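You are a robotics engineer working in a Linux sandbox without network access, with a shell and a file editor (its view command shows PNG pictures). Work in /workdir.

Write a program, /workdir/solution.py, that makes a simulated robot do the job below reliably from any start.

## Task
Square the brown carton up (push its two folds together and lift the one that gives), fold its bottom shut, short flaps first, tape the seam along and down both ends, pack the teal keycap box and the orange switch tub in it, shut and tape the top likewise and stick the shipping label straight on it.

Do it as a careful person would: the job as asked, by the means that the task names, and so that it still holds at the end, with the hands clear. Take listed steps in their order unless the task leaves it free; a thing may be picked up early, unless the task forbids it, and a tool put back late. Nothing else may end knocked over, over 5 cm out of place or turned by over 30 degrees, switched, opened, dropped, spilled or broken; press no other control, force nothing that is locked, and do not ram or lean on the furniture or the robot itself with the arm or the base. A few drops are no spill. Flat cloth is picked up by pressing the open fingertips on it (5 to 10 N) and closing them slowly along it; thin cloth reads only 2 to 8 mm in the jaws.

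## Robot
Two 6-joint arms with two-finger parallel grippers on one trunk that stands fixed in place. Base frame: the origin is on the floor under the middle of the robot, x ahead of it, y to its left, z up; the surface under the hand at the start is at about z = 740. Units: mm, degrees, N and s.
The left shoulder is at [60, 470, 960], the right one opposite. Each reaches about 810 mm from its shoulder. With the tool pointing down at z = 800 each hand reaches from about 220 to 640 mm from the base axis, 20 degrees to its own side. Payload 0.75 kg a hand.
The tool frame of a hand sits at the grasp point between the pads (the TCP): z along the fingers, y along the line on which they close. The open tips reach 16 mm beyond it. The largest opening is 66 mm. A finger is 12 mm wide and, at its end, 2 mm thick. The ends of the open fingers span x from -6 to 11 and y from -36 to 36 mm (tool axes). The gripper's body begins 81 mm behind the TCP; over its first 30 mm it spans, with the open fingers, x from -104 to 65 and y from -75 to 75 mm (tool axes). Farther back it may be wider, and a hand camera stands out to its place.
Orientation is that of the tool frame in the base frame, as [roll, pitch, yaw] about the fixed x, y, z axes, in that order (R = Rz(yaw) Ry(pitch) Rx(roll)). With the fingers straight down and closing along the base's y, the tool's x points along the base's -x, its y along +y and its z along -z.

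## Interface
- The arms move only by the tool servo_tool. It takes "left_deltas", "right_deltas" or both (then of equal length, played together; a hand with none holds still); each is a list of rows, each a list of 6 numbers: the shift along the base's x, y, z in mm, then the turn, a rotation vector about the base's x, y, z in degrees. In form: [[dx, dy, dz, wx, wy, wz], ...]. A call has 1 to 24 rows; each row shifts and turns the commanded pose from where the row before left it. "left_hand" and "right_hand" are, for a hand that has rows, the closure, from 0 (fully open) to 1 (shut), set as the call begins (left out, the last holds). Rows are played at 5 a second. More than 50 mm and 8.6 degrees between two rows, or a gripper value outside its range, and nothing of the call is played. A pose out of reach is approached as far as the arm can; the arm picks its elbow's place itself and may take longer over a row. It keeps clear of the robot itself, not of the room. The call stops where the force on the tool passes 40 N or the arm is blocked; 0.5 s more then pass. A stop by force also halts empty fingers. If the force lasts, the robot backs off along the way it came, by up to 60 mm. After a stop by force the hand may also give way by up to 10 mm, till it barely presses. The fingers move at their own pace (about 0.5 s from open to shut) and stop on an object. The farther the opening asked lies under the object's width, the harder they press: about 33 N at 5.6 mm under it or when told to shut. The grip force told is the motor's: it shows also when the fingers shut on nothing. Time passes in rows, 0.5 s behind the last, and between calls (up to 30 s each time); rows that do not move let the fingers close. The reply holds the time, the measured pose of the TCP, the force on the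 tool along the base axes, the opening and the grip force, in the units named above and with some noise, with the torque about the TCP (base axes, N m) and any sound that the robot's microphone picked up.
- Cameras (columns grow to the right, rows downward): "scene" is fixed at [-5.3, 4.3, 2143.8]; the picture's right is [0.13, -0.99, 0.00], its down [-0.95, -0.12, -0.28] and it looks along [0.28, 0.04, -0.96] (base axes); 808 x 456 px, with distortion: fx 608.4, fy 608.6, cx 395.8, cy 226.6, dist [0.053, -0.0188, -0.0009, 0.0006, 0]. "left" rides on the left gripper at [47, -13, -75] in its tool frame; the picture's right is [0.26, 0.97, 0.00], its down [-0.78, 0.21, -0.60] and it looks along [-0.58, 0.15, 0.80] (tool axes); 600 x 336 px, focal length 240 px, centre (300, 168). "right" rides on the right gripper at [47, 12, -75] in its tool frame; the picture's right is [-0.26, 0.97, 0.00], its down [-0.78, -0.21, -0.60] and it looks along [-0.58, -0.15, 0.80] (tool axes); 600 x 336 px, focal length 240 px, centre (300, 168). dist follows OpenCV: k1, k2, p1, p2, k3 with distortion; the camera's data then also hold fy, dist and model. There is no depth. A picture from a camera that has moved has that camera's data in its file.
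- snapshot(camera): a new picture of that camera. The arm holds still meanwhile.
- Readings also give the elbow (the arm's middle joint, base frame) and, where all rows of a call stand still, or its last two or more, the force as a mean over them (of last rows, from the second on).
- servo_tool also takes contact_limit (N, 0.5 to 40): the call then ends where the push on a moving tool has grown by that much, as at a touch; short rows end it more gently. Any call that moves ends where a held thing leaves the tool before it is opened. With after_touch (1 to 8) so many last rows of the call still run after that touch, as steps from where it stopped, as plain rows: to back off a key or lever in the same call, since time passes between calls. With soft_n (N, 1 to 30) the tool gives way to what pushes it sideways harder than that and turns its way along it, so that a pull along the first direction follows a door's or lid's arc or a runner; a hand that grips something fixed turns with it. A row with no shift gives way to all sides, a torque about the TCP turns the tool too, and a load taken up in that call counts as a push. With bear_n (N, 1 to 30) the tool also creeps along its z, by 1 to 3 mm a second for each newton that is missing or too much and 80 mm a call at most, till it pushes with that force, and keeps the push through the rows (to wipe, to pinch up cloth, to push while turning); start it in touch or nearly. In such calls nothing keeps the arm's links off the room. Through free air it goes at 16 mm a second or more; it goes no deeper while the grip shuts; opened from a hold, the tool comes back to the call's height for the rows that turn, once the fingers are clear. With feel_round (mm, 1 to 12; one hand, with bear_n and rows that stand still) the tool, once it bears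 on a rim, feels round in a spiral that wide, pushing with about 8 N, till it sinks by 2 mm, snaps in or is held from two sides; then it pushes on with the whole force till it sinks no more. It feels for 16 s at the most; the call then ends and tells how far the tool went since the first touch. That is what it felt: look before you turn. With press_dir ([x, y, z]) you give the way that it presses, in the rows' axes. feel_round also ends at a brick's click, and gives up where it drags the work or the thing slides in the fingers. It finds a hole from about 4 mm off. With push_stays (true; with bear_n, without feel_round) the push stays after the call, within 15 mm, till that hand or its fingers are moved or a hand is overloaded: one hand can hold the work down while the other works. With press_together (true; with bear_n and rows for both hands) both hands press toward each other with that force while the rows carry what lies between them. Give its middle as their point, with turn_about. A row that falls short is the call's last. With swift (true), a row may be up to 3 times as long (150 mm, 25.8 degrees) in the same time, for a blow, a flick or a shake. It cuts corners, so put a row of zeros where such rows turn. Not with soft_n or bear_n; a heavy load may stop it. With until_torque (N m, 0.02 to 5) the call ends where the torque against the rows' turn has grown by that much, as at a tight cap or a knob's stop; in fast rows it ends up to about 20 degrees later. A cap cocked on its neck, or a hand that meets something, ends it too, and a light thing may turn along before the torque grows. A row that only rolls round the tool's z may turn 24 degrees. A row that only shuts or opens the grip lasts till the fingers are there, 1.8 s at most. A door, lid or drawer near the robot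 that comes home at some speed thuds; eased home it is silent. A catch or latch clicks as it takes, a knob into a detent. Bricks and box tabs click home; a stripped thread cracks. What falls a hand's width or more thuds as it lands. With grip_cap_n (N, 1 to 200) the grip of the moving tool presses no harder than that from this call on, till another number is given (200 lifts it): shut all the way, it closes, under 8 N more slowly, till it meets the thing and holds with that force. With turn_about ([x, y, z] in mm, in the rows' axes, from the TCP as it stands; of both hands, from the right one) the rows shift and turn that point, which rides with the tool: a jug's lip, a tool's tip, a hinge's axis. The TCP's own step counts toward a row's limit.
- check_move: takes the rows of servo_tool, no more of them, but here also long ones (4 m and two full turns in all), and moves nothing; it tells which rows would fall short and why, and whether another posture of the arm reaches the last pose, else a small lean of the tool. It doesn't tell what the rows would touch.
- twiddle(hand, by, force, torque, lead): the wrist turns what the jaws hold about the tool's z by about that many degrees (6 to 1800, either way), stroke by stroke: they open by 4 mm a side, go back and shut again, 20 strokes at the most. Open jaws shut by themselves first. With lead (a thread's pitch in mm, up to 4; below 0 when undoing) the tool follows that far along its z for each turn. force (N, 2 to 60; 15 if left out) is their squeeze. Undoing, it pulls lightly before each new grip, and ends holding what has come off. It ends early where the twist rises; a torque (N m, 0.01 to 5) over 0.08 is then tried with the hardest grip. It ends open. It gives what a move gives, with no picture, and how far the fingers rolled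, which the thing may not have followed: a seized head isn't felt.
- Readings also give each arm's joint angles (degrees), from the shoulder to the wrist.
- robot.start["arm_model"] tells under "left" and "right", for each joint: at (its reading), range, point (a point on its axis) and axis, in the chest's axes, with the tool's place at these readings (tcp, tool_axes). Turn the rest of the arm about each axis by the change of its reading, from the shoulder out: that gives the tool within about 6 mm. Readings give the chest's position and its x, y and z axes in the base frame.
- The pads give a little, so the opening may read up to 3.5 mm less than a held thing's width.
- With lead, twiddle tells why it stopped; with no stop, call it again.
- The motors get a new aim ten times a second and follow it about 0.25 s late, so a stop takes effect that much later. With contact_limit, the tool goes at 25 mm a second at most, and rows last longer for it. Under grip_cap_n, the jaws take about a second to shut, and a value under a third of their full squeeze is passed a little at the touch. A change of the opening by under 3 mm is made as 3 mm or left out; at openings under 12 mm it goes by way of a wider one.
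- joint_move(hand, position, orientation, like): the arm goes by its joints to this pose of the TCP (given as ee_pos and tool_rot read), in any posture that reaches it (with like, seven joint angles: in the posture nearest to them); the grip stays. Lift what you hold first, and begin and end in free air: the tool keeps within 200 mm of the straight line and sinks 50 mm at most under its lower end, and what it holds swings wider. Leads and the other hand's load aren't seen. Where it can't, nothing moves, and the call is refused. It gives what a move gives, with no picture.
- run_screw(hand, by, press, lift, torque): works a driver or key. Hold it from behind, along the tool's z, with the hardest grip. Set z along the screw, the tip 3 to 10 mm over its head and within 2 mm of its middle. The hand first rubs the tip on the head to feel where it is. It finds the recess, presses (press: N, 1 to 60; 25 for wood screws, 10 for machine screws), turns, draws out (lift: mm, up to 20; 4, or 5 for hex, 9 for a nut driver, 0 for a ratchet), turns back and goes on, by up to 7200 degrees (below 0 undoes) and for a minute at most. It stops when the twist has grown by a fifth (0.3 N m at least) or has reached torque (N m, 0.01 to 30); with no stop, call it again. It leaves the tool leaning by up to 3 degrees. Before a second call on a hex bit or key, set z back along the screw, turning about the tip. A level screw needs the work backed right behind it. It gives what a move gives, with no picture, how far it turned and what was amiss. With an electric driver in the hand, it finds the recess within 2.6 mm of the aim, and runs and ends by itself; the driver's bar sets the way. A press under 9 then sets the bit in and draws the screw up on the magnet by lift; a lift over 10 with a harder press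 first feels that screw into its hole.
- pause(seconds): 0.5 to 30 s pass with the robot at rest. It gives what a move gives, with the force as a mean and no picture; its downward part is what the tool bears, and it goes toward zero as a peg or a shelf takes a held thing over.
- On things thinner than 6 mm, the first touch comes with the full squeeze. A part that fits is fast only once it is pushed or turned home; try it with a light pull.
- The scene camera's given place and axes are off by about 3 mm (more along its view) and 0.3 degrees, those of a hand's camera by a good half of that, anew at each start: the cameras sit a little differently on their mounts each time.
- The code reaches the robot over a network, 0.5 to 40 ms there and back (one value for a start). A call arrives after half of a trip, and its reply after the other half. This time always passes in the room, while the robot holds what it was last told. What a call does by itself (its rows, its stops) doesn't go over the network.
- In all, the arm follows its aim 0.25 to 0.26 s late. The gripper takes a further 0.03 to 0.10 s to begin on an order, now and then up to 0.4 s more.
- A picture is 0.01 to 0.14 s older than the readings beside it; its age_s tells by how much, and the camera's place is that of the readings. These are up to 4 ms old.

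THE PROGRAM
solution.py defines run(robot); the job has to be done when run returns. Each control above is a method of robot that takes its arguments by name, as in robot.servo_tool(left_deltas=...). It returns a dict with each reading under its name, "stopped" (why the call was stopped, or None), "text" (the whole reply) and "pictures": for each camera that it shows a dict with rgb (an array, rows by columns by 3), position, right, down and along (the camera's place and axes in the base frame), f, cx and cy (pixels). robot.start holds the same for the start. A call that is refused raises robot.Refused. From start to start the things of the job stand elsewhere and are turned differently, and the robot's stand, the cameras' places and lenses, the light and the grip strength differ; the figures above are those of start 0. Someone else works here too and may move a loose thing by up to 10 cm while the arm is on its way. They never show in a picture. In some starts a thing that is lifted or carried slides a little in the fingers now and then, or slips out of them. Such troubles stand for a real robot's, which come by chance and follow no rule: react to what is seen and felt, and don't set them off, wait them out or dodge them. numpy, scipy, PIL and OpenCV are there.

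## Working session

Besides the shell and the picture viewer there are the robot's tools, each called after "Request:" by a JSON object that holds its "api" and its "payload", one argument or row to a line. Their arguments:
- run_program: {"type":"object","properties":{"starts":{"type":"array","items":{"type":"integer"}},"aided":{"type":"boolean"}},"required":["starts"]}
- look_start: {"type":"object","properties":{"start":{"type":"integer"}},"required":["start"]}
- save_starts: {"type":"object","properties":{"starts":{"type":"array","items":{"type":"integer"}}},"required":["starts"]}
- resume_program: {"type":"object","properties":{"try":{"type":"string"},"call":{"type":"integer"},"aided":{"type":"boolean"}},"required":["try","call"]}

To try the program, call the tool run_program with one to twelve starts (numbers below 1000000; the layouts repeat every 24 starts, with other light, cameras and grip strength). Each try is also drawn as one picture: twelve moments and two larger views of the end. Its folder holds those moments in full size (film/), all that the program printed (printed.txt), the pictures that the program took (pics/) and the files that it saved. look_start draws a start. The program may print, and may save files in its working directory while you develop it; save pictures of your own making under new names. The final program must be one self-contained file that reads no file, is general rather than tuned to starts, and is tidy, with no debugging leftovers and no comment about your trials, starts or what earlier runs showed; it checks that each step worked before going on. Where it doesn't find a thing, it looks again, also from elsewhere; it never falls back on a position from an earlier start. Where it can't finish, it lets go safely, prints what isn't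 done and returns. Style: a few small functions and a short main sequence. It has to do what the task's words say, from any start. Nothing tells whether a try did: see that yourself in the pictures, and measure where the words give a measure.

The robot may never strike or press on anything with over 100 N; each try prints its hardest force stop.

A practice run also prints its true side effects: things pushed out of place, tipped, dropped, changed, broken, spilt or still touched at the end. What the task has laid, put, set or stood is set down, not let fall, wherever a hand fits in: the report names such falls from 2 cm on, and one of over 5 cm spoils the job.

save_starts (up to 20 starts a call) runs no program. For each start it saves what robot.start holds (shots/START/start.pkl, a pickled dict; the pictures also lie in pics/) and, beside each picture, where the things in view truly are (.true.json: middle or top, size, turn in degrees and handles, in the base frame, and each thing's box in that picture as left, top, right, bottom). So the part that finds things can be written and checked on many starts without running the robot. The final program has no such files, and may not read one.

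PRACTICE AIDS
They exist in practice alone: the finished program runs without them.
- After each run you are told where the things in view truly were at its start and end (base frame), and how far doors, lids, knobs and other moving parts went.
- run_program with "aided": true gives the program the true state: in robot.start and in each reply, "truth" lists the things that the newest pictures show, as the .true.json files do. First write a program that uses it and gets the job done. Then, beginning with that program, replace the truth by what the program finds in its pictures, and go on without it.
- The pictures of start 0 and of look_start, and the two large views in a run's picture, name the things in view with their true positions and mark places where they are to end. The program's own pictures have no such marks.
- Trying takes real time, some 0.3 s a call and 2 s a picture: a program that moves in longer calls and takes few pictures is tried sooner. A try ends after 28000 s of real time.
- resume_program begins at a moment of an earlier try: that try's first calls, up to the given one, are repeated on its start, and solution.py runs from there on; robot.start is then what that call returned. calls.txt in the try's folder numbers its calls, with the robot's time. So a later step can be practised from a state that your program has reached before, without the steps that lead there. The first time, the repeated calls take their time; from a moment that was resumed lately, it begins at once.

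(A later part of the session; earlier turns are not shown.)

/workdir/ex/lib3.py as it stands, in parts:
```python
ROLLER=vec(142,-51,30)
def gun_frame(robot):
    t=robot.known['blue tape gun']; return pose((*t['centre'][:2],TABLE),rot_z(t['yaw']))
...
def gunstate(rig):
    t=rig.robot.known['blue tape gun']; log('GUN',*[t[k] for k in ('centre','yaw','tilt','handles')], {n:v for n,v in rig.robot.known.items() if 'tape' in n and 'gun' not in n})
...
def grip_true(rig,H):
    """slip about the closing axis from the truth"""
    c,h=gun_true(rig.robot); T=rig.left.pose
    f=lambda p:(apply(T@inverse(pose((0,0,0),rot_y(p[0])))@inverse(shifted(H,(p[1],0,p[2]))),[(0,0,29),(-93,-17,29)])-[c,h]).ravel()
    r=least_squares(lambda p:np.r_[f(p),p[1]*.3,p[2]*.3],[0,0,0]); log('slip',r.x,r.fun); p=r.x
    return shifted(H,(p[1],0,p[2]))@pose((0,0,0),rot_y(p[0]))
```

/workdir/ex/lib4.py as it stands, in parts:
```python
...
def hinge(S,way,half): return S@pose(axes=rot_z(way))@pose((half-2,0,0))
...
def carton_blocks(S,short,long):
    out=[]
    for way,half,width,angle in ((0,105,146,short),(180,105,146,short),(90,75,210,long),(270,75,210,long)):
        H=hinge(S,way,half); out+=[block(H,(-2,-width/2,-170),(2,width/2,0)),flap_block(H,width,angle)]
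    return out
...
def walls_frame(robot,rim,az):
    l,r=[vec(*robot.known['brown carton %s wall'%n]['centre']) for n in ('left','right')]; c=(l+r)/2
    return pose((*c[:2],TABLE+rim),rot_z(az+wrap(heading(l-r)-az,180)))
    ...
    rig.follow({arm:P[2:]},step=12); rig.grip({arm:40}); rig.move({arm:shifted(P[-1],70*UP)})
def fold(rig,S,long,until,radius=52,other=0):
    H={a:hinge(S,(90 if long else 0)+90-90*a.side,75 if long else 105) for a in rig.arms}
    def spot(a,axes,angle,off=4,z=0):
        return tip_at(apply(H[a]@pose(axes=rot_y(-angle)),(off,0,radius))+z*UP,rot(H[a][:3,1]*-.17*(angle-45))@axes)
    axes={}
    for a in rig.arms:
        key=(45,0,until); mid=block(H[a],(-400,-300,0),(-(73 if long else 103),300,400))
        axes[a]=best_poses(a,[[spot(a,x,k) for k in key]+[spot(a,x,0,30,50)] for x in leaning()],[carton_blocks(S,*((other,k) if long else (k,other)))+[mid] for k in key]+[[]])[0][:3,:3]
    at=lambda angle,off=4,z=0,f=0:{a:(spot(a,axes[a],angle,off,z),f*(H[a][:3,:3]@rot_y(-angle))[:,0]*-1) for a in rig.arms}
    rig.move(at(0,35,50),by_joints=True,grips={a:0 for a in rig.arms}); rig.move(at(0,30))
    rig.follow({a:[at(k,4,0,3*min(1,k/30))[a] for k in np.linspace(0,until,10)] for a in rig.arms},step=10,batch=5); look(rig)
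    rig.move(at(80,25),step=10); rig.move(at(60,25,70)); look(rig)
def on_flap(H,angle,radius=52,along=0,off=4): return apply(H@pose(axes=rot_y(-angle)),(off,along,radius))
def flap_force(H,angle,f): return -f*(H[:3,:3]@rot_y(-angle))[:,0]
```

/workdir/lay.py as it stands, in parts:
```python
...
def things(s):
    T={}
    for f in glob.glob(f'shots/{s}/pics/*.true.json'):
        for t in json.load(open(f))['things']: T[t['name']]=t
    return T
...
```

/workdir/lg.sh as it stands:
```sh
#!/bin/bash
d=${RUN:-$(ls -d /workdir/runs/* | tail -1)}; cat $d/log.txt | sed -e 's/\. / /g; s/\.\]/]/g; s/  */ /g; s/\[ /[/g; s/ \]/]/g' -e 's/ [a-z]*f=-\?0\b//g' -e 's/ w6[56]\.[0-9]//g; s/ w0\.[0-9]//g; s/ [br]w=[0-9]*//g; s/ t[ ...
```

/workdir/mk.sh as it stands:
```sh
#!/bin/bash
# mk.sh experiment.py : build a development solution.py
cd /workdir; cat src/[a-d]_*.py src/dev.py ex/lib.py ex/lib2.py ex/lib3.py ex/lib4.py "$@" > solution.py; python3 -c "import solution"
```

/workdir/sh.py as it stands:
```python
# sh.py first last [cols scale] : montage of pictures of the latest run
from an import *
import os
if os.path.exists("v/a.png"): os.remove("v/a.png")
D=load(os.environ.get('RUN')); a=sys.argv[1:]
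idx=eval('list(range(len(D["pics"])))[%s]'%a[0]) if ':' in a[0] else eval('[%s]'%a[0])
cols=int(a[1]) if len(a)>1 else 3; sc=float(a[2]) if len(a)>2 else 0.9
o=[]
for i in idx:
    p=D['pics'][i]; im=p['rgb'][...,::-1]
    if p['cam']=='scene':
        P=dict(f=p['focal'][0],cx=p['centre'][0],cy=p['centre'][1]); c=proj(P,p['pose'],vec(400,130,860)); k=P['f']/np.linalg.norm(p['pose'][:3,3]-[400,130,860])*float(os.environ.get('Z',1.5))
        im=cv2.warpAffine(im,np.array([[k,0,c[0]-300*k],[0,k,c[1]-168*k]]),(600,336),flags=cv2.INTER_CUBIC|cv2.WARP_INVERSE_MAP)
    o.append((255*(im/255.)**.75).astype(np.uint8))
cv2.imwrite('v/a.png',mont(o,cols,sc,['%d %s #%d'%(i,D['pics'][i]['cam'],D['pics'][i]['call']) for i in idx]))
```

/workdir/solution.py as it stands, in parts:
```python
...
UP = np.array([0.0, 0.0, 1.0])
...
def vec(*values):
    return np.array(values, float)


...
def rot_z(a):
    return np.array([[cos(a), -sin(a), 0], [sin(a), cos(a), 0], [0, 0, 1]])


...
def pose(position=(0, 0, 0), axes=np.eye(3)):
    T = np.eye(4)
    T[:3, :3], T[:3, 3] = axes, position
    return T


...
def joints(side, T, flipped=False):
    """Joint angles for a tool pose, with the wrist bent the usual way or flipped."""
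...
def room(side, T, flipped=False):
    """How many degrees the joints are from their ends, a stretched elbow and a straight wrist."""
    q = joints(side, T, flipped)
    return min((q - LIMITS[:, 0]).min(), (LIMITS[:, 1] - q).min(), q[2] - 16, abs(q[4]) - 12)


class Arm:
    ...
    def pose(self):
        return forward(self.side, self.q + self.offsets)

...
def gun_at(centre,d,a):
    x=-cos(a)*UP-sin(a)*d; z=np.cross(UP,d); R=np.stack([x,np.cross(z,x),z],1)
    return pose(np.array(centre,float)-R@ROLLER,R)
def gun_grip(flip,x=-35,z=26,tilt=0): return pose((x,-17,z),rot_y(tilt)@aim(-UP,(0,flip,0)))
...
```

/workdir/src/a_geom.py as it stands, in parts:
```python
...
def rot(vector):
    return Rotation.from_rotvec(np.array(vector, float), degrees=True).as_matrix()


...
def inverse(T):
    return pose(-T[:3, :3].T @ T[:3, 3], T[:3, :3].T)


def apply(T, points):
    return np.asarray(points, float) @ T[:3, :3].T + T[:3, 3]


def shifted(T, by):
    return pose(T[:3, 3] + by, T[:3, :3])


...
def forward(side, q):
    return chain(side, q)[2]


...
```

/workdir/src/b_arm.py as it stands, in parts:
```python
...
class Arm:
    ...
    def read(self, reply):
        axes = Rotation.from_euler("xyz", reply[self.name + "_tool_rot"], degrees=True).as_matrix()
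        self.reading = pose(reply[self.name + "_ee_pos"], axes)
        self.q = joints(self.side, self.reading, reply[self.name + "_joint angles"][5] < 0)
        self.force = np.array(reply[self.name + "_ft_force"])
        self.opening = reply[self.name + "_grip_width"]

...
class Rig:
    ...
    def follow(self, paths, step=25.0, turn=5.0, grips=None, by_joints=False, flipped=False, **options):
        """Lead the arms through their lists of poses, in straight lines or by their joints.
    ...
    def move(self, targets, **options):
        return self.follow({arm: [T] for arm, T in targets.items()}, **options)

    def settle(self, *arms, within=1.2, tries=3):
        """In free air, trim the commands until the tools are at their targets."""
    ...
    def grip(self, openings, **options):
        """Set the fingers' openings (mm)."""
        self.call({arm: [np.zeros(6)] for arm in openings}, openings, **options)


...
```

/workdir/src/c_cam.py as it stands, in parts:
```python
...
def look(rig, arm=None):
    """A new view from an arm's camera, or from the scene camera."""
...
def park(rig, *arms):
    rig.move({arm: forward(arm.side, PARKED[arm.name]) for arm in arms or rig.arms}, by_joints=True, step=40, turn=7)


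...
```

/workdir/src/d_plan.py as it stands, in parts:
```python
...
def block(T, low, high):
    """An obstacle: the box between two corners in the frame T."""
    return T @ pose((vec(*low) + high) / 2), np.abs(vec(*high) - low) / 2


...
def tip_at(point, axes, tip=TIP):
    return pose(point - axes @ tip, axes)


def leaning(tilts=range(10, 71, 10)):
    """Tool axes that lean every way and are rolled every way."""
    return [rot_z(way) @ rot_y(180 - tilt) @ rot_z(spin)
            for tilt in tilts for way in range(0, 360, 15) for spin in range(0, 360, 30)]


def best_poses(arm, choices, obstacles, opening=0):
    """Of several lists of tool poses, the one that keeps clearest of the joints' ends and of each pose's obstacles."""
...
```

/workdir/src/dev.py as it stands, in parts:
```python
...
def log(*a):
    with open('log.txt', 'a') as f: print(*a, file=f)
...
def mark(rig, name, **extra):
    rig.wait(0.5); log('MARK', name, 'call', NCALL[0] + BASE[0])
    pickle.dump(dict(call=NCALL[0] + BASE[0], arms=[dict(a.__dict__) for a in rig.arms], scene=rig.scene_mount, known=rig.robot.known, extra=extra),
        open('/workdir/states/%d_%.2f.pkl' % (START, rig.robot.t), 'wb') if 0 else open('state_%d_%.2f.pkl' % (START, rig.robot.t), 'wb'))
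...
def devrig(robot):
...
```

Request:
{"api": "resume_program", "payload": {
  "try": "032_start9",
  "call": 123,
  "aided": true
}}

```text
start 9: the program ran to its end; ended at 256 s after 32 calls; force stops 0; side effects: none; picture: runs/035_start9/film.png
truly, at the start (base frame, mm): teal keycap box middle [364.0, -174.0, 756.0], turned 49.0 degrees; brown carton inside top [472.0, 248.0, 818.0], turned -95.0 degrees; orange switch tub middle [513.0, -202.0, 771.0], turned -179.0 degrees; shipping label middle [604.0, -105.0, 815.0], turned -90.0 degrees; brown carton right bottom flap middle [417.0, 72.0, 744.0], turned to -0.0 degrees (shut 90.0, open 0.0); brown carton back bottom flap middle [415.0, 103.0, 751.0], turned to 0.0 degrees (shut 90.0, open 0.0); brown carton front bottom flap middle [428.0, 252.0, 742.0], turned to 0.0 degrees (shut 90.0, open 0.0); brown carton left bottom flap middle [434.0, 282.0, 748.0], turned to 0.0 degrees (shut 90.0, open 0.0); brown carton back wall middle [499.0, 96.0, 751.0], turned to 178.0 degrees (shut 90.0, open 0.0); label feeder middle [637.0, -105.0, 777.0], turned -90.0 degrees; brown carton left wall middle [514.0, 275.0, 748.0], turned to 2.0 degrees (shut 90.0, open 0.0); brown carton back top flap middle [583.0, 89.0, 751.0], turned to 0.0 degrees (shut 90.0, open 0.0); brown carton front top flap middle [595.0, 238.0, 742.0], turned to 0.0 degrees (shut 90.0, open 0.0); brown carton left top flap middle [593.0, 269.0, 748.0], turned to 0.0 degrees (shut 90.0, open 0.0)
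truly, at the end (base frame, mm): brown carton middle [368.0, 129.0, 861.0], turned -150.0 degrees; teal keycap box middle [447.0, -341.0, 756.0], turned 0.0 degrees; brown carton inside top [407.0, 62.0, 901.0], turned -150.0 degrees; orange switch tub middle [500.0, -419.0, 771.0], turned -179.0 degrees; shipping label middle [604.0, -105.0, 815.0], turned -90.0 degrees; brown carton left bottom flap middle [463.0, 96.0, 903.0], turned to 90.4 degrees (shut 90.0, open 0.0); brown carton right bottom flap middle [345.0, 25.0, 902.0], turned to 91.6 degrees (shut 90.0, open 0.0); brown carton front bottom flap middle [368.0, 129.0, 945.0], turned to -1.2 degrees (shut 90.0, open 0.0); brown carton back bottom flap middle [440.0, -8.0, 945.0], turned to -1.3 degrees (shut 90.0, open 0.0); brown carton left wall middle [497.0, 114.0, 861.0], turned to 87.4 degrees (shut 90.0, open 0.0); brown carton right wall middle [311.0, 7.0, 861.0], turned to 87.4 degrees (shut 90.0, open 0.0); brown carton back wall middle [439.0, -8.0, 861.0], turned to 92.6 degrees (shut 90.0, open 0.0); brown carton left top flap middle [497.0, 114.0, 782.0], turned to 0.0 degrees (shut 90.0, open 0.0); brown carton right top flap middle [311.0, 7.0, 782.0], turned to -0.0 degrees (shut 90.0, open 0.0); brown carton front top flap middle [368.0, 129.0, 778.0], turned to 0.3 degrees (shut 90.0, open 0.0); brown carton back top flap middle [439.0, -7.0, 778.0], turned to 0.7 degrees (shut 90.0, open 0.0)
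truly, parts that move: brown carton right bottom flap turns from 90 (shut) to 0 (open) degrees: -0 at the start, -0 to 133 on the way, 91.6 at the end; brown carton back bottom flap turns from 90 (shut) to 0 (open) degrees: 0 at the start, -1.4 to 0 on the way, -1.3 at the end; brown carton front bottom flap turns from 90 (shut) to 0 (open) degrees: 0 at the start, -1.2 to 0 on the way, -1.2 at the end; brown carton left bottom flap turns from 90 (shut) to 0 (open) degrees: 0 at the start, 0 to 133.1 on the way, 90.4 at the end; brown carton back wall turns from 90 (shut) to 0 (open) degrees: 178 at the start, 92.6 to 178 on the way, 92.6 at the end; brown carton left wall turns from 90 (shut) to 0 (open) degrees: 2 at the start, 2 to 87.4 on the way, 87.4 at the end; brown carton back top flap turns from 90 (shut) to 0 (open) degrees: 0 at the start, 0 to 4.6 on the way, 0.7 at the end; brown carton front top flap turns from 90 (shut) to 0 (open) degrees: 0 at the start, -3.8 to 0.4 on the way, 0.3 at the end
```

```bash
cd /workdir; ./lg.sh; python3 sh.py : 3 0.6
```

```text
#1 snap 0 scene C[357 122 861] y-145 t90 lbf=72 rbf=52 bbf=-1 lw=87 btf=1 
plan left 7 gap 13 [37 42 54 20 87 140] [-0.24, -0.24, -0.94]
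plan right 14 gap 17 [61 32 71 -7 58 139] [0.24, 0.24, -0.94]
#4 n4 l p[472 113 1006] e[1 0 2 0 0 0] F[-8 5 -3] | r p[328 1 1006] e[3 -1 2 0 0 0] F[-4 -10 -3] | C[357 122 861] y-145 t90 rbf=52 lbf=72 bbf=-1 lw=87 btf=1 
#5 n2 l p[471 114 971] e[3 2 1 0 0 1] F[14 -11 2] | r p[328 3 972] e[0 -1 1 0 0 0] F[0 1 3] | C[357 122 861] y-145 t90 rbf=52 lbf=72 lw=87 bbf=-1 btf=1 
#6 n11 l p[449 96 903] e[-1 -2 2 -1 -1 0] F[1 -4 5] | r p[354 17 906] e[7 0 6 1 0 0] F[5 6 7] | C[358 123 861] y-145 t90 lbf=113 rbf=105 lw=87 bbf=-1 fbf=-1 btf=1 
#7 n0 C[358 123 861] y-145 t90 lbf=114 rbf=106 lw=87 bbf=-1 fbf=-1 btf=1 
#8 snap 1 scene C[358 123 861] y-145 t90 lbf=114 rbf=106 bbf=-1 fbf=-1 btf=1 
#9 n7 l p[459 105 955] e[2 2 1 0 -1 0] F[-12 9 -4] | r p[341 10 956] e[2 -1 2 0 0 0] F[7 11 0] | C[358 125 861] y-145 t90 rbf=57 lbf=75 fbf=-1 bbf=-1 
#10 n0 C[358 125 861] y-145 t90 rbf=57 lbf=75 fbf=-1 bbf=-1 
#11 n0 C[358 125 861] y-145 t90 rbf=57 lbf=75 fbf=-1 bbf=-1 
#12 n9 l p[455 103 890] e[0 1 1 0 -1 0] F[0 -4 4] | r p[346 14 896] e[5 1 7 1 -1 0] F[8 9 3] | C[359 125 861] y-146 t90 lbf=130 rbf=120 bbf=-1 fbf=-1 
#13 n0 C[359 125 861] y-146 t90 lbf=131 rbf=120 bbf=-1 fbf=-1 
#14 snap 2 scene C[359 125 861] y-146 t90 lbf=131 rbf=120 bbf=-1 fbf=-1 
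#15 n7 l p[458 106 954] e[1 2 0 0 -1 0] F[-12 9 -3] | r p[342 12 955] e[3 0 1 0 1 0] F[6 10 1] | C[361 127 861] y-147 t90 rbf=65 lbf=89 fbf=-1 bbf=-1 
#16 n0 C[361 127 861] y-147 t90 rbf=65 lbf=89 fbf=-1 bbf=-1 
#17 n0 C[361 127 861] y-147 t90 rbf=65 lbf=89 fbf=-1 bbf=-1 
#18 n9 l p[460 102 889] e[-3 -5 8 -1 0 0] F[-16 6 6] | r p[343 9 891] e[10 1 10 1 -1 0] F[12 12 3] | C[363 126 861] y-147 t90 lbf=133 rbf=132 fbf=-1 bbf=-1 ftf=-1 btf=2 
#19 n0 C[364 126 861] y-147 t90 lbf=132 rbf=132 fbf=-1 bbf=-1 ftf=-1 btf=2 
#20 snap 3 scene C[364 126 861] y-147 t90 lbf=132 rbf=132 fbf=-1 bbf=-1 ftf=-1 btf=2 
#21 n7 l p[460 106 954] e[3 2 0 0 -1 0] F[-12 9 -3] | r p[341 10 955] e[3 -2 1 0 1 0] F[7 10 1] | C[364 129 861] y-148 t90 lbf=89 rbf=93 fbf=-1 bbf=-1 btf=1 
#22 n0 C[364 129 861] y-148 t90 lbf=89 rbf=93 fbf=-1 bbf=-1 btf=1 
#23 n0 C[364 129 861] y-148 t90 lbf=89 rbf=93 fbf=-1 bbf=-1 btf=1 
#24 n13 l p[463 99 888] e[-9 -15 13 -2 -1 -1] F[-18 3 10] | r p[342 4 894] e[18 3 19 3 -2 -1] F[16 16 5] | C[370 123 861] y-149 t90 lbf=133 rbf=133 fbf=-1 bbf=-1 ftf=-3 btf=4 
#25 n0 C[370 123 861] y-149 t90 lbf=133 rbf=132 fbf=-1 bbf=-1 ftf=-3 btf=4 
#26 snap 4 scene C[370 123 861] y-149 t90 lbf=133 rbf=132 fbf=-1 bbf=-1 ftf=-3 btf=4 
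#27 n10 l p[460 105 954] e[3 2 -1 0 -1 0] F[-12 9 -3] | r p[341 10 957] e[2 -2 2 0 0 0] F[6 10 0] | C[368 129 861] y-150 t90 lbf=90 rbf=91 fbf=-1 bbf=-1 
#28 n0 C[368 129 861] y-150 t90 lbf=90 rbf=91 fbf=-1 bbf=-1 
#29 n0 C[368 129 861] y-150 t90 lbf=90 rbf=91 fbf=-1 bbf=-1 
#30 n3 l p[472 112 1005] e[1 -1 0 0 0 0] F[-14 9 -4] | r p[328 0 1006] e[3 -2 2 0 1 0] F[1 -1 -4] | C[368 129 861] y-150 t90 lbf=90 rbf=91 fbf=-1 bbf=-1 
#31 snap 5 scene C[368 129 861] y-150 t90 lbf=90 rbf=91 fbf=-1 bbf=-1 
#32 n0 C[368 129 861] y-150 t90 lbf=90 rbf=91 fbf=-1 bbf=-1 
MARK over call 155
```

```bash
cd /workdir; cat ex/g2.py ex/h1.py | head -60; python3 - <<'EOF'
from lay import *
T=things(9)
for n in T:
    if 'tape' in n or 'label' in n: print(T[n])
EOF
```

```text
def main(robot):
    rig=devrig(robot); L,R=rig.arms; d=vec(0,1,0); look(rig)
    H=grip_true(rig,gun_grip(1)); L.load=4; L.push_at=apply(inverse(H),ROLLER)
    rig.move({R:peekpose(R,(330,-30,900),(450,120,770))},by_joints=True)
    rig.move({L:gun_at((450,80,775),d,45)@H}); look(rig,R); gunstate(rig)
    for z in (760,750):
        rig.move({L:(gun_at((450,80,z),d,45)@H,-5*UP)},step=5); gunstate(rig)
    look(rig,R)
    for y in (110,150,200):
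        rig.move({L:(gun_at((450,y,750),d,45)@H,-5*UP)},step=8); look(rig,R); gunstate(rig)
    rig.move({L:gun_at((450,220,800),d,45)@H},step=8); look(rig,R); look(rig); gunstate(rig); grip_true(rig,gun_grip(1))
def main(robot):
    rig=devrig(robot); L,R=rig.arms
    E=max((camlook(R,vec(370,-170,1030),vec(370,130,1030+k),vec(s,0,0)) for s,k in ((1,-110),(-1,110))),key=lambda T:room(-1,T)); log(joints(-1,E))
    rig.move({R:E},by_joints=True,grips={R:66})
    for cl in ((1,0,0),(0,1,0)):
        rig.move({L:pose((370,130,930),aim(-UP,cl))},by_joints=True)
        for w in (66,0):
            rig.grip({L:w}); look(rig,R)
{'name': 'shipping label', 'centre': [604.0, -105.0, 815.0], 'size': [76.0, 100.0, 0.0], 'yaw': -90.0, 'tilt': 0, 'foot_top_z': [814.0, 816.0], 'box': [77, 194, 102, 207]}
{'name': 'label feeder', 'centre': [637.0, -105.0, 777.0], 'size': [120.0, 118.0, 75.0], 'yaw': -90.0, 'tilt': 0, 'foot_top_z': [740.0, 815.0], 'box': [66, 194, 87, 219]}
```

```bash
cd /workdir; cat ex/g1.py; cat ex/gunlook.py; ls v; python3 - <<'EOF'
from lay import *
T=things(0); print(T['blue tape gun'])
EOF
```

```text
def gunstate(rig):
    t=rig.robot.known['blue tape gun']; log('GUN',{k:v for k,v in t.items() if k not in('name','box','size')}, [n for n in rig.robot.known if 'tape' in n])
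def main(robot):
    rig=devrig(robot); L,R=rig.arms
    park(rig); look(rig); gunstate(rig)
    G=gun_frame(robot); H=gun_grip(1); T=G@H
    rig.move({L:shifted(T,100*UP)},by_joints=True,grips={L:50}); rig.move({L:shifted(T,40*UP)}); rig.settle(L); look(rig,L)
    rig.move({L:T},step=10); rig.grip({L:0}); f0=L.force
    L.load,L.load_at=3.0,apply(inverse(H),(20,0,28))
    rig.move({L:shifted(T,60*UP)},step=10); look(rig,L); look(rig); gunstate(rig)
    rig.move({L:pose((420,400,1020),T[:3,:3])})
    d=vec(0,1,0)
    rig.move({L:gun_at((450,100,900),d,45)@H},by_joints=True); look(rig,L); look(rig); gunstate(rig)
    log('model centre',apply(L.pose@inverse(H),(0,0,29)))
    mark(rig,'gun up')
    rig.move({R:camlook(R,vec(560,-70,900),vec(450,140,770),vec(1,1,0)*-1)},by_joints=True); look(rig,R)
    rig.move({L:gun_at((450,100,775),d,45)@H}); look(rig,R)
    rig.move({L:(gun_at((450,100,764),d,45)@H,-4*UP)},step=5); look(rig,R); gunstate(rig)
    rig.move({L:(gun_at((450,220,764),d,45)@H,-4*UP)},step=8); look(rig,R); gunstate(rig)
    rig.move({L:gun_at((450,240,800),d,45)@H},step=8); look(rig,R); look(rig); gunstate(rig)
def main(robot):
    rig=devrig(robot,13); L,R=rig.arms
    log(os.getcwd(), os.path.exists('/workdir/ba13.pkl'))
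    G=pose([426,514,769],rot_z(10))
    g=lambda *p: apply(G,p); d=lambda *p: G[:3,:3]@p
    rig.move({L:pose([400,500,950],aim(-UP,[0,1,0]))},by_joints=True)
    for eye,at,right in [((120,-20,150),(120,-20,0),(0,1,0)),((141,-50,135),(141,-50,0),(0,1,0)),((150,-20,135),(141,-20,0),(0,1,0)),((20,0,200),(20,0,0),(0,1,0)),((-80,-10,170),(-80,-10,0),(0,1,0)),
        ((210,-30,130),(130,-30,0),(0,1,0)),((130,70,130),(130,-20,0),(1,0,0)),((160,90,90),(130,-20,0),(1,-.4,0)),((100,-130,120),(100,-30,0),(-1,0,0)),((20,-170,100),(20,-30,0),(-1,0,0)),((-80,-170,100),(-80,-30,0),(-1,0,0))]:
        T=camlook(L,g(*eye),g(*at),d(*right))
        q=joints(1,T); log(q,T[:3,3])
        if q[2]<15 or T[2,3]<815: log('skip'); continue
        rig.move({L:shifted(L.target,[0,0,60])}); rig.move({L:shifted(T,[0,0,60])},by_joints=True)
        rig.move({L:T}); rig.settle([L]); snap(rig,'left')
a.png
{'name': 'blue tape gun', 'centre': [443.0, 502.0, 769.0], 'size': [307.0, 125.0, 58.0], 'yaw': 17.0, 'tilt': 0, 'foot_top_z': [740.0, 798.0], 'handles': [[359.0, 459.0, 769.0]], 'box': [418, 47, 493, 212]}
```

```bash
cd /workdir; cat > t_g.py <<'EOF'
from solution import *
for az in (30,40,50):
  for flip in (1,-1):
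    for fl in (False,True):
        H=gun_grip(flip); d=rot_z(az)[:,0]; out=[]
        for top in (910,838):
            c=vec(400,60,top)
            for x,z,a in ((-150,-45,0),(-117,-45,0),(-117,12,0),(0,12,0),(105,12,0),(117,0,30),(117,-45,50),(117,-45,70)):
                T=gun_at(c+x*d+z*UP,d,a)@H; out.append(round(room(1,T,fl)))
        print(az,flip,fl,out,joints(1,gun_at(c-117*d,d,0)@H,fl).round(),joints(1,T,fl).round())
G=pose((480,489,740),rot_z(10))
for flip in(1,-1): print(joints(1,G@gun_grip(flip)))
EOF
python3 t_g.py
```

```text
30 1 False [18, 11, 15, 13, 27, 35, 37, 27, 14, 8, 10, 8, 31, 41, 28, 17] [  71.   14.  123. -166.   48.  -10.] [ 12.  53.  82. 123.  61. 107.]
30 1 True [12, 6, 12, 10, 27, 35, 37, 27, 6, 2, 5, 4, 21, 41, 28, 17] [ 71.  14. 123.  14. -48. 170.] [ 12.  53.  82. -57. -61. -73.]
30 -1 False [12, 6, 12, 10, 27, 35, 37, 27, 6, 2, 5, 4, 21, 41, 28, 17] [  71.   14.  123. -166.   48.  170.] [ 12.  53.  82. 123.  61. -73.]
30 -1 True [32, 31, 21, 21, 27, 35, 37, 27, 44, 44, 34, 34, 36, 41, 28, 17] [ 71.  14. 123.  14. -48. -10.] [ 12.  53.  82. -57. -61. 107.]
40 1 False [35, 31, 26, 7, 16, 29, 40, 35, 31, 25, 29, 4, 11, 31, 35, 25] [  75.   19.  115. -147.   49.  -23.] [ 11.  45.  99. 135.  63.  94.]
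40 1 True [27, 22, 26, 5, 13, 29, 40, 35, 17, 13, 20, 1, 6, 39, 35, 25] [ 75.  19. 115.  33. -49. 157.] [ 11.  45.  99. -45. -63. -86.]
40 -1 False [27, 22, 26, 5, 13, 29, 40, 35, 17, 13, 20, 1, 6, 31, 35, 25] [  75.   19.  115. -147.   49.  157.] [ 11.  45.  99. 135.  63. -86.]
40 -1 True [35, 33, 26, 20, 21, 29, 40, 35, 43, 43, 36, 33, 34, 39, 35, 25] [ 75.  19. 115.  33. -49. -23.] [ 11.  45.  99. -45. -63.  94.]
50 1 False [39, 37, 32, 25, 3, 18, 24, 29, 37, 39, 39, 25, 1, 13, 21, 26] [  77.   25.  105. -130.   52.  -36.] [ 12.  40. 114. 149.  67.  83.]
50 1 True [39, 35, 32, 25, 2, 25, 39, 42, 29, 25, 33, 16, -1, 37, 40, 30] [ 77.  25. 105.  50. -52. 144.] [ 12.  40. 114. -31. -67. -97.]
50 -1 False [39, 35, 32, 25, 2, 18, 24, 29, 29, 25, 33, 16, -1, 13, 21, 26] [  77.   25.  105. -130.   52.  144.] [ 12.  40. 114. 149.  67. -97.]
50 -1 True [39, 37, 32, 25, 20, 25, 39, 42, 37, 39, 39, 36, 34, 38, 40, 30] [ 77.  25. 105.  50. -52. -36.] [ 12.  40. 114. -31. -67.  83.]
[  0.6  28.5 111.5  -0.   40.1  10.6]
[   0.6   28.5  111.5   -0.    40.1 -169.4]
```

```bash
cd /workdir; python3 - <<'EOF'
s=open('ex/lib4.py').read()
i=s.index('def fold('); j=s.index('def on_flap')
s=s[:i]+s[j:]+'''
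def fold(rig,S,long,until,begin=0,radius=50,other=0,push=4):
    H={a:hinge(S,(90 if long else 0)+90-90*a.side,75 if long else 105) for a in rig.arms}
    def spot(a,axes,angle,off=4,z=0):
        return tip_at(on_flap(H[a],angle,radius,0,off)+z*UP,rot(H[a][:3,1]*-.17*(angle-45))@axes)
    axes={}
    for a in rig.arms:
        key=((begin+until)/2,begin,until); mid=block(H[a],(-400,-300,0),(-(73 if long else 103),300,400))
        axes[a]=best_poses(a,[[spot(a,x,k) for k in key]+[spot(a,x,begin,30,40),spot(a,x,60,25,40)] for x in leaning()],[carton_blocks(S,*((other,k) if long else (k,other)))+[mid] for k in key]+[[],[]])[0][:3,:3]
    at=lambda angle,off=4,z=0,f=0:{a:(spot(a,axes[a],angle,off,z),flap_force(H[a],angle,f)) for a in rig.arms}
    rig.move(at(begin,30,40),by_joints=True,grips={a:0 for a in rig.arms}); rig.move(at(begin,28))
    rig.follow({a:[at(k,4,0,push*min(1,k/30))[a] for k in np.linspace(begin,until,10)] for a in rig.arms},step=10,batch=5); look(rig)
    rig.move(at(80,25),step=10); rig.move(at(60,25,40)); look(rig)
def take_gun(rig):
    L=rig.left; G=gun_frame(rig.robot); H=gun_grip(-1,z=24); T=G@H
    rig.move({L:shifted(T,100*UP)},by_joints=True,grips={L:50}); rig.move({L:shifted(T,40*UP)}); rig.settle(L)
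    rig.move({L:T},step=10); rig.grip({L:0})
    L.load,L.load_at=4.0,apply(inverse(H),(20,0,28)); L.push_at=apply(inverse(H),ROLLER)
    rig.move({L:shifted(T,100*UP)},step=12); look(rig); gunstate(rig)
    return H
'''
open('ex/lib4.py','w').write(s)
EOF
cat > ex/e9.py <<'EOF'
def main(robot):
    rig=devrig(robot); L,R=rig.arms; look(rig)
    S=walls_frame(robot,168,35); d=S[:3,0]
    fold(rig,S,True,92,other=90); park(rig); look(rig); mark(rig,'long')
    S=walls_frame(robot,168,35); H=take_gun(rig)
    T=gun_at(apply(S,(-190,0,30)),d,0)@H
    log(joints(1,T,True))
    rig.move({L:forward(1,vec(20,0,100,0,60,-150))},by_joints=True); look(rig); gunstate(rig)
    rig.move({L:forward(1,vec(50,0,105,20,-30,-60))},by_joints=True,flipped=True); look(rig); gunstate(rig)
    rig.move({L:T},by_joints=True,flipped=True); look(rig); gunstate(rig); grip_true(rig,H); mark(rig,'gun',S=S)
EOF
./mk.sh ex/e9.py
```

```text
(no output)
```

Request:
{"api": "resume_program", "payload": {
  "try": "035_start9",
  "call": 155,
  "aided": true
}}

```text
start 9: the program ran to its end; ended at 308 s after 31 calls; force stops 0; side effects: parcel gun is still touched; parcel gun does not stay where it was left; picture: runs/036_start9/film.png
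truly, at the start (base frame, mm): teal keycap box middle [364.0, -174.0, 756.0], turned 49.0 degrees; brown carton inside top [472.0, 248.0, 818.0], turned -95.0 degrees; orange switch tub middle [513.0, -202.0, 771.0], turned -179.0 degrees; shipping label middle [604.0, -105.0, 815.0], turned -90.0 degrees; brown carton right bottom flap middle [417.0, 72.0, 744.0], turned to -0.0 degrees (shut 90.0, open 0.0); brown carton back bottom flap middle [415.0, 103.0, 751.0], turned to 0.0 degrees (shut 90.0, open 0.0); brown carton front bottom flap middle [428.0, 252.0, 742.0], turned to 0.0 degrees (shut 90.0, open 0.0); brown carton left bottom flap middle [434.0, 282.0, 748.0], turned to 0.0 degrees (shut 90.0, open 0.0); brown carton back wall middle [499.0, 96.0, 751.0], turned to 178.0 degrees (shut 90.0, open 0.0); label feeder middle [637.0, -105.0, 777.0], turned -90.0 degrees; brown carton left wall middle [514.0, 275.0, 748.0], turned to 2.0 degrees (shut 90.0, open 0.0); brown carton back top flap middle [583.0, 89.0, 751.0], turned to 0.0 degrees (shut 90.0, open 0.0); brown carton front top flap middle [595.0, 238.0, 742.0], turned to 0.0 degrees (shut 90.0, open 0.0); brown carton left top flap middle [593.0, 269.0, 748.0], turned to 0.0 degrees (shut 90.0, open 0.0)
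truly, at the end (base frame, mm): brown carton middle [256.0, 136.0, 861.0], turned -117.0 degrees; teal keycap box middle [447.0, -341.0, 756.0], turned 0.0 degrees; brown carton inside top [324.0, 101.0, 901.0], turned -117.0 degrees; orange switch tub middle [500.0, -419.0, 771.0], turned -179.0 degrees; shipping label middle [604.0, -105.0, 815.0], turned -90.0 degrees; blue tape gun middle [173.0, -35.0, 1074.0], turned -96.0 degrees; brown carton right bottom flap middle [293.0, 36.0, 904.0], turned to 88.4 degrees (shut 90.0, open 0.0); brown carton front bottom flap middle [276.0, 126.0, 938.0], turned to 36.6 degrees (shut 90.0, open 0.0); brown carton right wall middle [274.0, 3.0, 861.0], turned to 87.4 degrees (shut 90.0, open 0.0); brown carton back bottom flap middle [370.0, 70.0, 938.0], turned to 34.9 degrees (shut 90.0, open 0.0); sticker roll middle [416.0, -500.0, 752.0], turned 90.0 degrees; brown carton left bottom flap middle [353.0, 160.0, 904.0], turned to 88.4 degrees (shut 90.0, open 0.0); brown carton back wall middle [390.0, 60.0, 861.0], turned to 92.6 degrees (shut 90.0, open 0.0); brown carton right top flap middle [275.0, 4.0, 782.0], turned to 0.9 degrees (shut 90.0, open 0.0); brown carton front top flap middle [257.0, 136.0, 778.0], turned to 1.5 degrees (shut 90.0, open 0.0); brown carton back top flap middle [390.0, 61.0, 778.0], turned to 0.7 degrees (shut 90.0, open 0.0)
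truly, parts that move: brown carton right bottom flap turns from 90 (shut) to 0 (open) degrees: -0 at the start, -0 to 133 on the way, 88.4 at the end; brown carton back bottom flap turns from 90 (shut) to 0 (open) degrees: 0 at the start, -1.4 to 72.8 on the way, 34.9 at the end; brown carton front bottom flap turns from 90 (shut) to 0 (open) degrees: 0 at the start, -1.2 to 86.8 on the way, 36.6 at the end; brown carton left bottom flap turns from 90 (shut) to 0 (open) degrees: 0 at the start, 0 to 133.1 on the way, 88.4 at the end; brown carton back wall turns from 90 (shut) to 0 (open) degrees: 178 at the start, 92.6 to 178 on the way, 92.6 at the end; brown carton left wall turns from 90 (shut) to 0 (open) degrees: 2 at the start, 2 to 87.4 on the way, 87.4 at the end; brown carton back top flap turns from 90 (shut) to 0 (open) degrees: 0 at the start, 0 to 4.6 on the way, 0.7 at the end; brown carton front top flap turns from 90 (shut) to 0 (open) degrees: 0 at the start, -3.8 to 1.5 on the way, 1.5 at the end
```

```bash
cd /workdir; W=170 ./lg.sh; Z=1.9 python3 sh.py : 4 0.6
```

```text
#1 snap 0 scene C[368 129 861] y-150 t90 lbf=90 rbf=91 fbf=-1 bbf=-1 
plan left 16 gap 24 [38 8 116 66 31 1] [0.2, -0.74, -0.64]
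plan right 19 gap 25 [40 40 64 51 62 6] [-0.2, 0.74, -0.64]
#3 n9 l p[343 165 1002] e[2 2 -4 0 0 1] F[5 -3 1] | r p[463 -38 1010] e[3 -2 4 0 0 0] F[-9 -5 -1] | C[368 129 861] y-150 t90 fbf=-1 bbf=-1 rbf=91 lbf=90 
#4 n2 l p[346 165 964] e[3 4 -3 1 0 1] F[2 -1 3] | r p[464 -38 969] e[5 -3 2 0 0 0] F[2 1 3] | C[368 129 861] y-150 t90 bbf=-1 fbf=-1 rbf=91 lbf=90 
#5 n5 l p[368 132 962] e[-18 38 40 -10 -7 1] F[-8 10 1] | r p[450 -10 965] e[34 -43 43 10 6 -1] F[-1 -9 -2] | C[370 132 861] y-153 t90 fbf=13 bbf=11 lbf=90 rbf=91 btf=1 
#6 n5 l p[386 102 939] e[0 8 17 -3 -2 1] F[-6 9 4] | r p[436 21 949] e[20 -13 27 4 1 -2] F[-3 -9 5] | C[371 130 861] y-153 t90 fbf=65 bbf=55 lbf=90 rbf=91 btf=3 
#7 n2 l p[389 97 924] e[3 3 2 0 -1 0] F[-4 8 6] | r p[432 28 936] e[17 -6 14 1 -1 -2] F[-4 -6 5] | C[371 130 861] y-153 t90 fbf=86 bbf=72 lbf=90 rbf=91 btf=3 
#8 snap 1 scene C[371 130 861] y-153 t90 fbf=86 bbf=72 lbf=90 rbf=91 btf=3 
#9 n4 l p[385 100 952] e[2 2 -1 0 0 0] F[4 -2 -2] | r p[429 22 957] e[10 -7 4 0 0 -1] F[1 -1 -4] | C[369 133 861] y-155 t90 fbf=55 bbf=49 lbf=90 rbf=91 ftf=1 btf=1 
#10 n3 l p[375 112 1004] e[0 1 -2 0 0 0] F[6 -5 -1] | r p[431 15 1008] e[4 -1 3 0 0 0] F[-1 0 -5] | C[366 138 861] y-156 t90 fbf=42 bbf=35 lbf=90 rbf=91 ftf=1 btf=1 
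#11 snap 2 scene C[366 138 861] y-156 t90 fbf=42 bbf=35 lbf=90 rbf=91 ftf=1 btf=1 
#12 n20 l p[310 449 1040] e[0 1 -3 0 0 0] F[5 -2 2] | r p[277 -571 1005] e[0 0 -1 0 0 0] F[5 -2 2] | C[366 138 861] y-156 t90 fbf=42 lbf=90 ftf=1 rbf=91 
#13 snap 3 scene C[366 138 861] y-156 t90 fbf=42 lbf=90 ftf=1 rbf=91 
#14 n0 C[366 138 861] y-156 t90 fbf=42 lbf=90 ftf=1 rbf=91 
MARK long call 169
#16 n10 l p[449 468 863] e[0 2 -1 0 -1 0] F[-7 -1 0] w49.6 | C[366 138 861] y-156 t90 ftf=1 fbf=42 lbf=90 
#17 n3 l p[450 468 804] e[1 2 0 0 -1 0] F[1 0 2] w49.6 | C[366 138 861] y-156 t90 ftf=1 fbf=42 lbf=90 
#18 n1 l p[447 466 803] e[-1 0 -1 0 0 0] F[-7 0 1] w49.6 | C[366 138 861] y-156 t90 ftf=1 fbf=42 lbf=90 
#19 n1 l p[449 466 804] e[0 0 0 0 0 0] F[-6 1 1] w49.6 | C[366 138 861] y-156 t90 ftf=1 fbf=42 lbf=90 
#20 n4 l p[449 465 765] e[0 -2 1 0 0 0] F[0 0 5] w49.8 | C[366 138 861] y-156 t90 ftf=1 lbf=90 fbf=42 
#21 n1 l p[449 464 764] e[0 -2 0 0 0 1] F[0 0 6] w21.9 | C[366 138 861] y-156 t90 ftf=1 lbf=90 fbf=42 
#22 n9 l p[447 463 862] e[-1 -3 -2 0 0 0] F[0 0 -10] w21.9 | C[366 138 861] y-156 t90 ftf=1 fbf=42 lbf=90 rbf=91 
#23 snap 4 scene C[366 138 861] y-156 t90 ftf=1 fbf=42 lbf=90 rbf=91 
GUN [482.0, 490.0, 865.0] 10.0 1 [[392.0, 458.0, 868.0]] {}
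[85.3 3 115.1 48.3 -38.8 -41.2]
#24 n9 l p[456 325 1018] e[-2 0 -3 0 0 0] F[-1 1 -9] w21.9 | C[366 138 861] y-156 t90 fbf=42 lbf=90 ftf=1 bbf=35 rbf=91 btf=1 
#25 snap 5 scene C[366 138 861] y-156 t90 fbf=42 lbf=90 ftf=1 bbf=35 rbf=91 btf=1 
GUN [488.0, 355.0, 1030.0] 11.0 19 [[402.0, 321.0, 1008.0]] {}
#27 n4 l p[431 75 1223] e[-3 -2 -6 0 1 -1] F[6 -8 -3] w21.9 | C[366 138 861] y-156 t90 bbf=35 fbf=42 lbf=90 rbf=91 
#28 snap 6 scene C[366 138 861] y-156 t90 bbf=35 fbf=42 lbf=90 rbf=91 
GUN [441.0, 89.0, 1182.0] 34.0 103 [[395.0, 66.0, 1263.0]] {}
#29 n12 l p[192 -38 1110] e[-4 -1 -5 0 1 -1] F[0 -2 0] w21.9 | C[242 134 855] y-117 t85 rbf=88 fbf=36 bbf=35 lbf=88 ftf=1 
#30 snap 7 scene C[244 134 856] y-117 t86 rbf=88 fbf=36 bbf=35 lbf=88 ftf=1 
GUN [173.0, -35.0, 1074.0] -93.0 90 [[188.0, -24.0, 1168.0]] {}
slip [1.7 0.1 -8] [-2.3 -2 0.6 -3 -2.2 -0.6 0 -2.4]
#31 n0 C[256 136 861] y-117 t90 rbf=88 fbf=36 bbf=34 lbf=88 ftf=1 
MARK gun call 186
```

View /workdir/v/a.png

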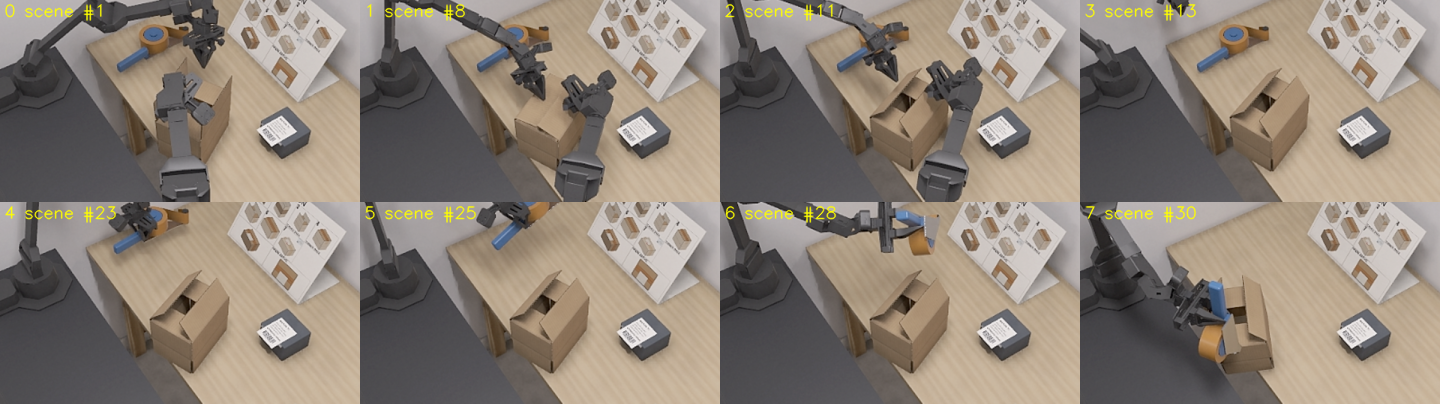

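```bash
cd /workdir; cat > t_g.py <<'EOF'
from solution import *
H=gun_grip(-1,z=24)
GP=np.array([(x,y,z) for x,y in ((154,-51),(142,-63),(131,-26),(39,63),(92,10),(-14,10),(-153,-17)) for z in (0,58)],float)
def sweep(qs):
    for a,b in zip(qs,qs[1:]):
        for s in np.linspace(0,1,6):
            q=a+(b-a)*s; T=forward(1,q); P=apply(T@inverse(H),GP); i=P[:,2].argmin()
            print(q.round(),'low',P[i].round(),'ymax',P[:,1].max().round(),'xmax',P[:,0].max().round(),'gunx',(T@inverse(H))[:3,0].round(2))
d=rot_z(35)[:,0]
q0=joints(1,shifted(pose((480,489,740),rot_z(10))@H,120*UP))
for p in ((330,150,1010),(400,200,1010)):
  q2=joints(1,gun_at(p,d,0)@H,True); print(room(1,gun_at(p,d,0)@H,True))
  sweep([q0,vec(10,-5,105,0,55,-160),q2])
print([round(room(1,gun_at((x,y,1000),d,0)@H,True)) for x,y in((330,150),(300,60),(270,-30),(250,-50))])
EOF
python3 t_g.py
```

```text
1.7500472316734061
[   1.   14.  107.    0.   59. -169.] low [641. 466. 860.] ymax 558.0 xmax 641.0 gunx [ 1.   0.2 -0. ]
[   2.   10.  106.    0.   58. -168.] low [344. 432. 878.] ymax 545.0 xmax 651.0 gunx [1.  0.2 0.1]
[   4.    6.  106.    0.   58. -166.] low [353. 418. 897.] ymax 532.0 xmax 657.0 gunx [1.  0.2 0.2]
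[   6.    3.  106.    0.   57. -164.] low [361. 404. 918.] ymax 518.0 xmax 659.0 gunx [0.9 0.2 0.2]
[   8.   -1.  105.    0.   56. -162.] low [367. 389. 939.] ymax 505.0 xmax 657.0 gunx [0.9 0.2 0.3]
[  10.   -5.  105.    0.   55. -160.] low [371. 374. 962.] ymax 493.0 xmax 651.0 gunx [0.9 0.2 0.4]
[  10.   -5.  105.    0.   55. -160.] low [371. 374. 962.] ymax 493.0 xmax 651.0 gunx [0.9 0.2 0.4]
[  19.   -9.  110.   -1.   41. -127.] low [399. 258. 988.] ymax 446.0 xmax 629.0 gunx [0.7 0.6 0.4]
[ 28. -13. 114.  -2.  27. -94.] low [ 466.  353. 1010.] ymax 428.0 xmax 583.0 gunx [0.5 0.9 0.1]
[ 36. -16. 119.  -2.  14. -62.] low [ 418.  247. 1009.] ymax 388.0 xmax 529.0 gunx [ 0.4  0.8 -0.4]
[ 45. -20. 123.  -3.  -0. -29.] low [ 455.  255. 1006.] ymax 295.0 xmax 460.0 gunx [ 0.2  0.5 -0.8]
[ 54. -24. 128.  -4. -14.   4.] low [347. 125. 998.] ymax 180.0 xmax 357.0 gunx [ 0.  0. -1.]
14.058975951503221
[   1.   14.  107.    0.   59. -169.] low [641. 466. 860.] ymax 558.0 xmax 641.0 gunx [ 1.   0.2 -0. ]
[   2.   10.  106.    0.   58. -168.] low [344. 432. 878.] ymax 545.0 xmax 651.0 gunx [1.  0.2 0.1]
[   4.    6.  106.    0.   58. -166.] low [353. 418. 897.] ymax 532.0 xmax 657.0 gunx [1.  0.2 0.2]
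[   6.    3.  106.    0.   57. -164.] low [361. 404. 918.] ymax 518.0 xmax 659.0 gunx [0.9 0.2 0.2]
[   8.   -1.  105.    0.   56. -162.] low [367. 389. 939.] ymax 505.0 xmax 657.0 gunx [0.9 0.2 0.3]
[  10.   -5.  105.    0.   55. -160.] low [371. 374. 962.] ymax 493.0 xmax 651.0 gunx [0.9 0.2 0.4]
[  10.   -5.  105.    0.   55. -160.] low [371. 374. 962.] ymax 493.0 xmax 651.0 gunx [0.9 0.2 0.4]
[  15.   -8.  109.  -12.   39. -117.] low [442. 302. 986.] ymax 494.0 xmax 633.0 gunx [0.6 0.7 0.5]
[ 19. -11. 113. -23.  23. -74.] low [ 504.  437. 1031.] ymax 523.0 xmax 591.0 gunx [0.2 0.9 0.2]
[ 24. -14. 117. -35.   6. -31.] low [ 495.  331. 1033.] ymax 485.0 xmax 566.0 gunx [ 0.2  0.9 -0.4]
[ 28. -18. 121. -47. -10.  12.] low [ 530.  334. 1029.] ymax 369.0 xmax 534.0 gunx [ 0.2  0.5 -0.8]
[ 33. -21. 125. -58. -26.  56.] low [417. 175. 998.] ymax 230.0 xmax 427.0 gunx [-0. -0. -1.]
[4, 10, 16, 19]
```

```bash
cd /workdir; cat >> ex/lib4.py <<'EOF'
def gun_to_start(rig,S,H):
    L=rig.left; d=S[:3,0]
    rig.move({L:forward(1,vec(10,-5,105,0,55,-160))},by_joints=True)
    p=apply(S,(-150,0,0)); rig.move({L:gun_at((*p[:2],1005),d,0)@H},by_joints=True,flipped=True)
    rig.move({L:gun_at(p-45*UP,d,0)@H}); rig.settle(L)
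def hold_axes(rig,S,x=45):
    body=block(S,(-105,-75,-170),(105,75,0))
    ahead=[body,block(S,(-300,-32,-60),(-60,32,300)),block(S,(-300,0,100),(-40,300,300))]; beside=[body,block(S,(-300,-32,0),(300,300,300))]
    opts=[A for A in leaning((45,50,55)) if (S[:3,:3].T@A[:,2])[1]>0.45]
    pts=[apply(S,p) for p in ((x,10,0),(x-15,-52,0),(x,35,60))]
    return best_poses(rig.right,[[tip_at(p,A) for p in pts] for A in opts],[ahead,beside,[body]])[0][:3,:3]
EOF
cat > ex/e9.py <<'EOF'
def main(robot):
    rig=devrig(robot); L,R=rig.arms; look(rig)
    S=walls_frame(robot,168,35); d=S[:3,0]
    fold(rig,S,True,95,other=90,push=7); park(rig); look(rig); mark(rig,'long')
    S=walls_frame(robot,170,35); H=take_gun(rig); gun_to_start(rig,S,H); look(rig); gunstate(rig); grip_true(rig,H); mark(rig,'gun',S=S)
    A=hold_axes(rig,S); P=lambda *p:tip_at(apply(S,p),A)
    rig.move({R:P(45,35,75)},by_joints=True,grips={R:0}); rig.move({R:P(45,35,45)})
    rig.move({R:(P(45,12,0),-8*UP)},step=8); look(rig); mark(rig,'held',S=S,A=A)
EOF
./mk.sh ex/e9.py
```

```text
(no output)
```

Request:
{"api": "resume_program", "payload": {
  "try": "035_start9",
  "call": 155,
  "aided": true
}}

```text
start 9: the program ran to its end; ended at 324 s after 39 calls; force stops 0; side effects: parcel front bottom is still touched; parcel gun is still touched; parcel back bottom is still touched; picture: runs/037_start9/film.png
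truly, at the start (base frame, mm): teal keycap box middle [364.0, -174.0, 756.0], turned 49.0 degrees; brown carton inside top [472.0, 248.0, 818.0], turned -95.0 degrees; orange switch tub middle [513.0, -202.0, 771.0], turned -179.0 degrees; shipping label middle [604.0, -105.0, 815.0], turned -90.0 degrees; brown carton right bottom flap middle [417.0, 72.0, 744.0], turned to -0.0 degrees (shut 90.0, open 0.0); brown carton back bottom flap middle [415.0, 103.0, 751.0], turned to 0.0 degrees (shut 90.0, open 0.0); brown carton front bottom flap middle [428.0, 252.0, 742.0], turned to 0.0 degrees (shut 90.0, open 0.0); brown carton left bottom flap middle [434.0, 282.0, 748.0], turned to 0.0 degrees (shut 90.0, open 0.0); brown carton back wall middle [499.0, 96.0, 751.0], turned to 178.0 degrees (shut 90.0, open 0.0); label feeder middle [637.0, -105.0, 777.0], turned -90.0 degrees; brown carton left wall middle [514.0, 275.0, 748.0], turned to 2.0 degrees (shut 90.0, open 0.0); brown carton back top flap middle [583.0, 89.0, 751.0], turned to 0.0 degrees (shut 90.0, open 0.0); brown carton front top flap middle [595.0, 238.0, 742.0], turned to 0.0 degrees (shut 90.0, open 0.0); brown carton left top flap middle [593.0, 269.0, 748.0], turned to 0.0 degrees (shut 90.0, open 0.0)
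truly, at the end (base frame, mm): brown carton middle [383.0, 108.0, 861.0], turned -155.0 degrees; teal keycap box middle [447.0, -341.0, 756.0], turned 0.0 degrees; brown carton inside top [417.0, 38.0, 900.0], turned -155.0 degrees; orange switch tub middle [500.0, -419.0, 771.0], turned -179.0 degrees; shipping label middle [604.0, -105.0, 815.0], turned -90.0 degrees; brown carton front bottom flap middle [399.0, 75.0, 920.0], turned to 68.9 degrees (shut 90.0, open 0.0); brown carton left bottom flap middle [475.0, 67.0, 903.0], turned to 89.1 degrees (shut 90.0, open 0.0); blue tape gun middle [223.0, -20.0, 1001.0], turned -2.0 degrees; brown carton back bottom flap middle [429.0, -4.0, 923.0], turned to 63.4 degrees (shut 90.0, open 0.0); brown carton left wall middle [510.0, 83.0, 860.0], turned to 87.4 degrees (shut 90.0, open 0.0); brown carton right bottom flap middle [352.0, 6.0, 903.0], turned to 89.0 degrees (shut 90.0, open 0.0); brown carton back wall middle [443.0, -34.0, 859.0], turned to 92.6 degrees (shut 90.0, open 0.0); brown carton front top flap middle [383.0, 109.0, 778.0], turned to -0.1 degrees (shut 90.0, open 0.0); brown carton right wall middle [317.0, -9.0, 860.0], turned to 87.4 degrees (shut 90.0, open 0.0); brown carton left top flap middle [510.0, 84.0, 781.0], turned to 0.0 degrees (shut 90.0, open 0.0); brown carton back top flap middle [439.0, -25.0, 777.0], turned to 13.5 degrees (shut 90.0, open 0.0)
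truly, parts that move: brown carton right bottom flap turns from 90 (shut) to 0 (open) degrees: -0 at the start, -0 to 91.6 on the way, 89 at the end; brown carton back bottom flap turns from 90 (shut) to 0 (open) degrees: 0 at the start, -1.3 to 82.6 on the way, 63.4 at the end; brown carton front bottom flap turns from 90 (shut) to 0 (open) degrees: 0 at the start, -1.2 to 90 on the way, 68.9 at the end; brown carton left bottom flap turns from 90 (shut) to 0 (open) degrees: 0 at the start, 0 to 90.4 on the way, 89.1 at the end; brown carton back wall turns from 90 (shut) to 0 (open) degrees: 178 at the start, 92.6 to 178 on the way, 92.6 at the end; brown carton left wall turns from 90 (shut) to 0 (open) degrees: 2 at the start, 2 to 87.4 on the way, 87.4 at the end; brown carton back top flap turns from 90 (shut) to 0 (open) degrees: 0 at the start, 0 to 13.5 on the way, 13.5 at the end; brown carton front top flap turns from 90 (shut) to 0 (open) degrees: 0 at the start, -1.9 to 0.4 on the way, -0.1 at the end
```

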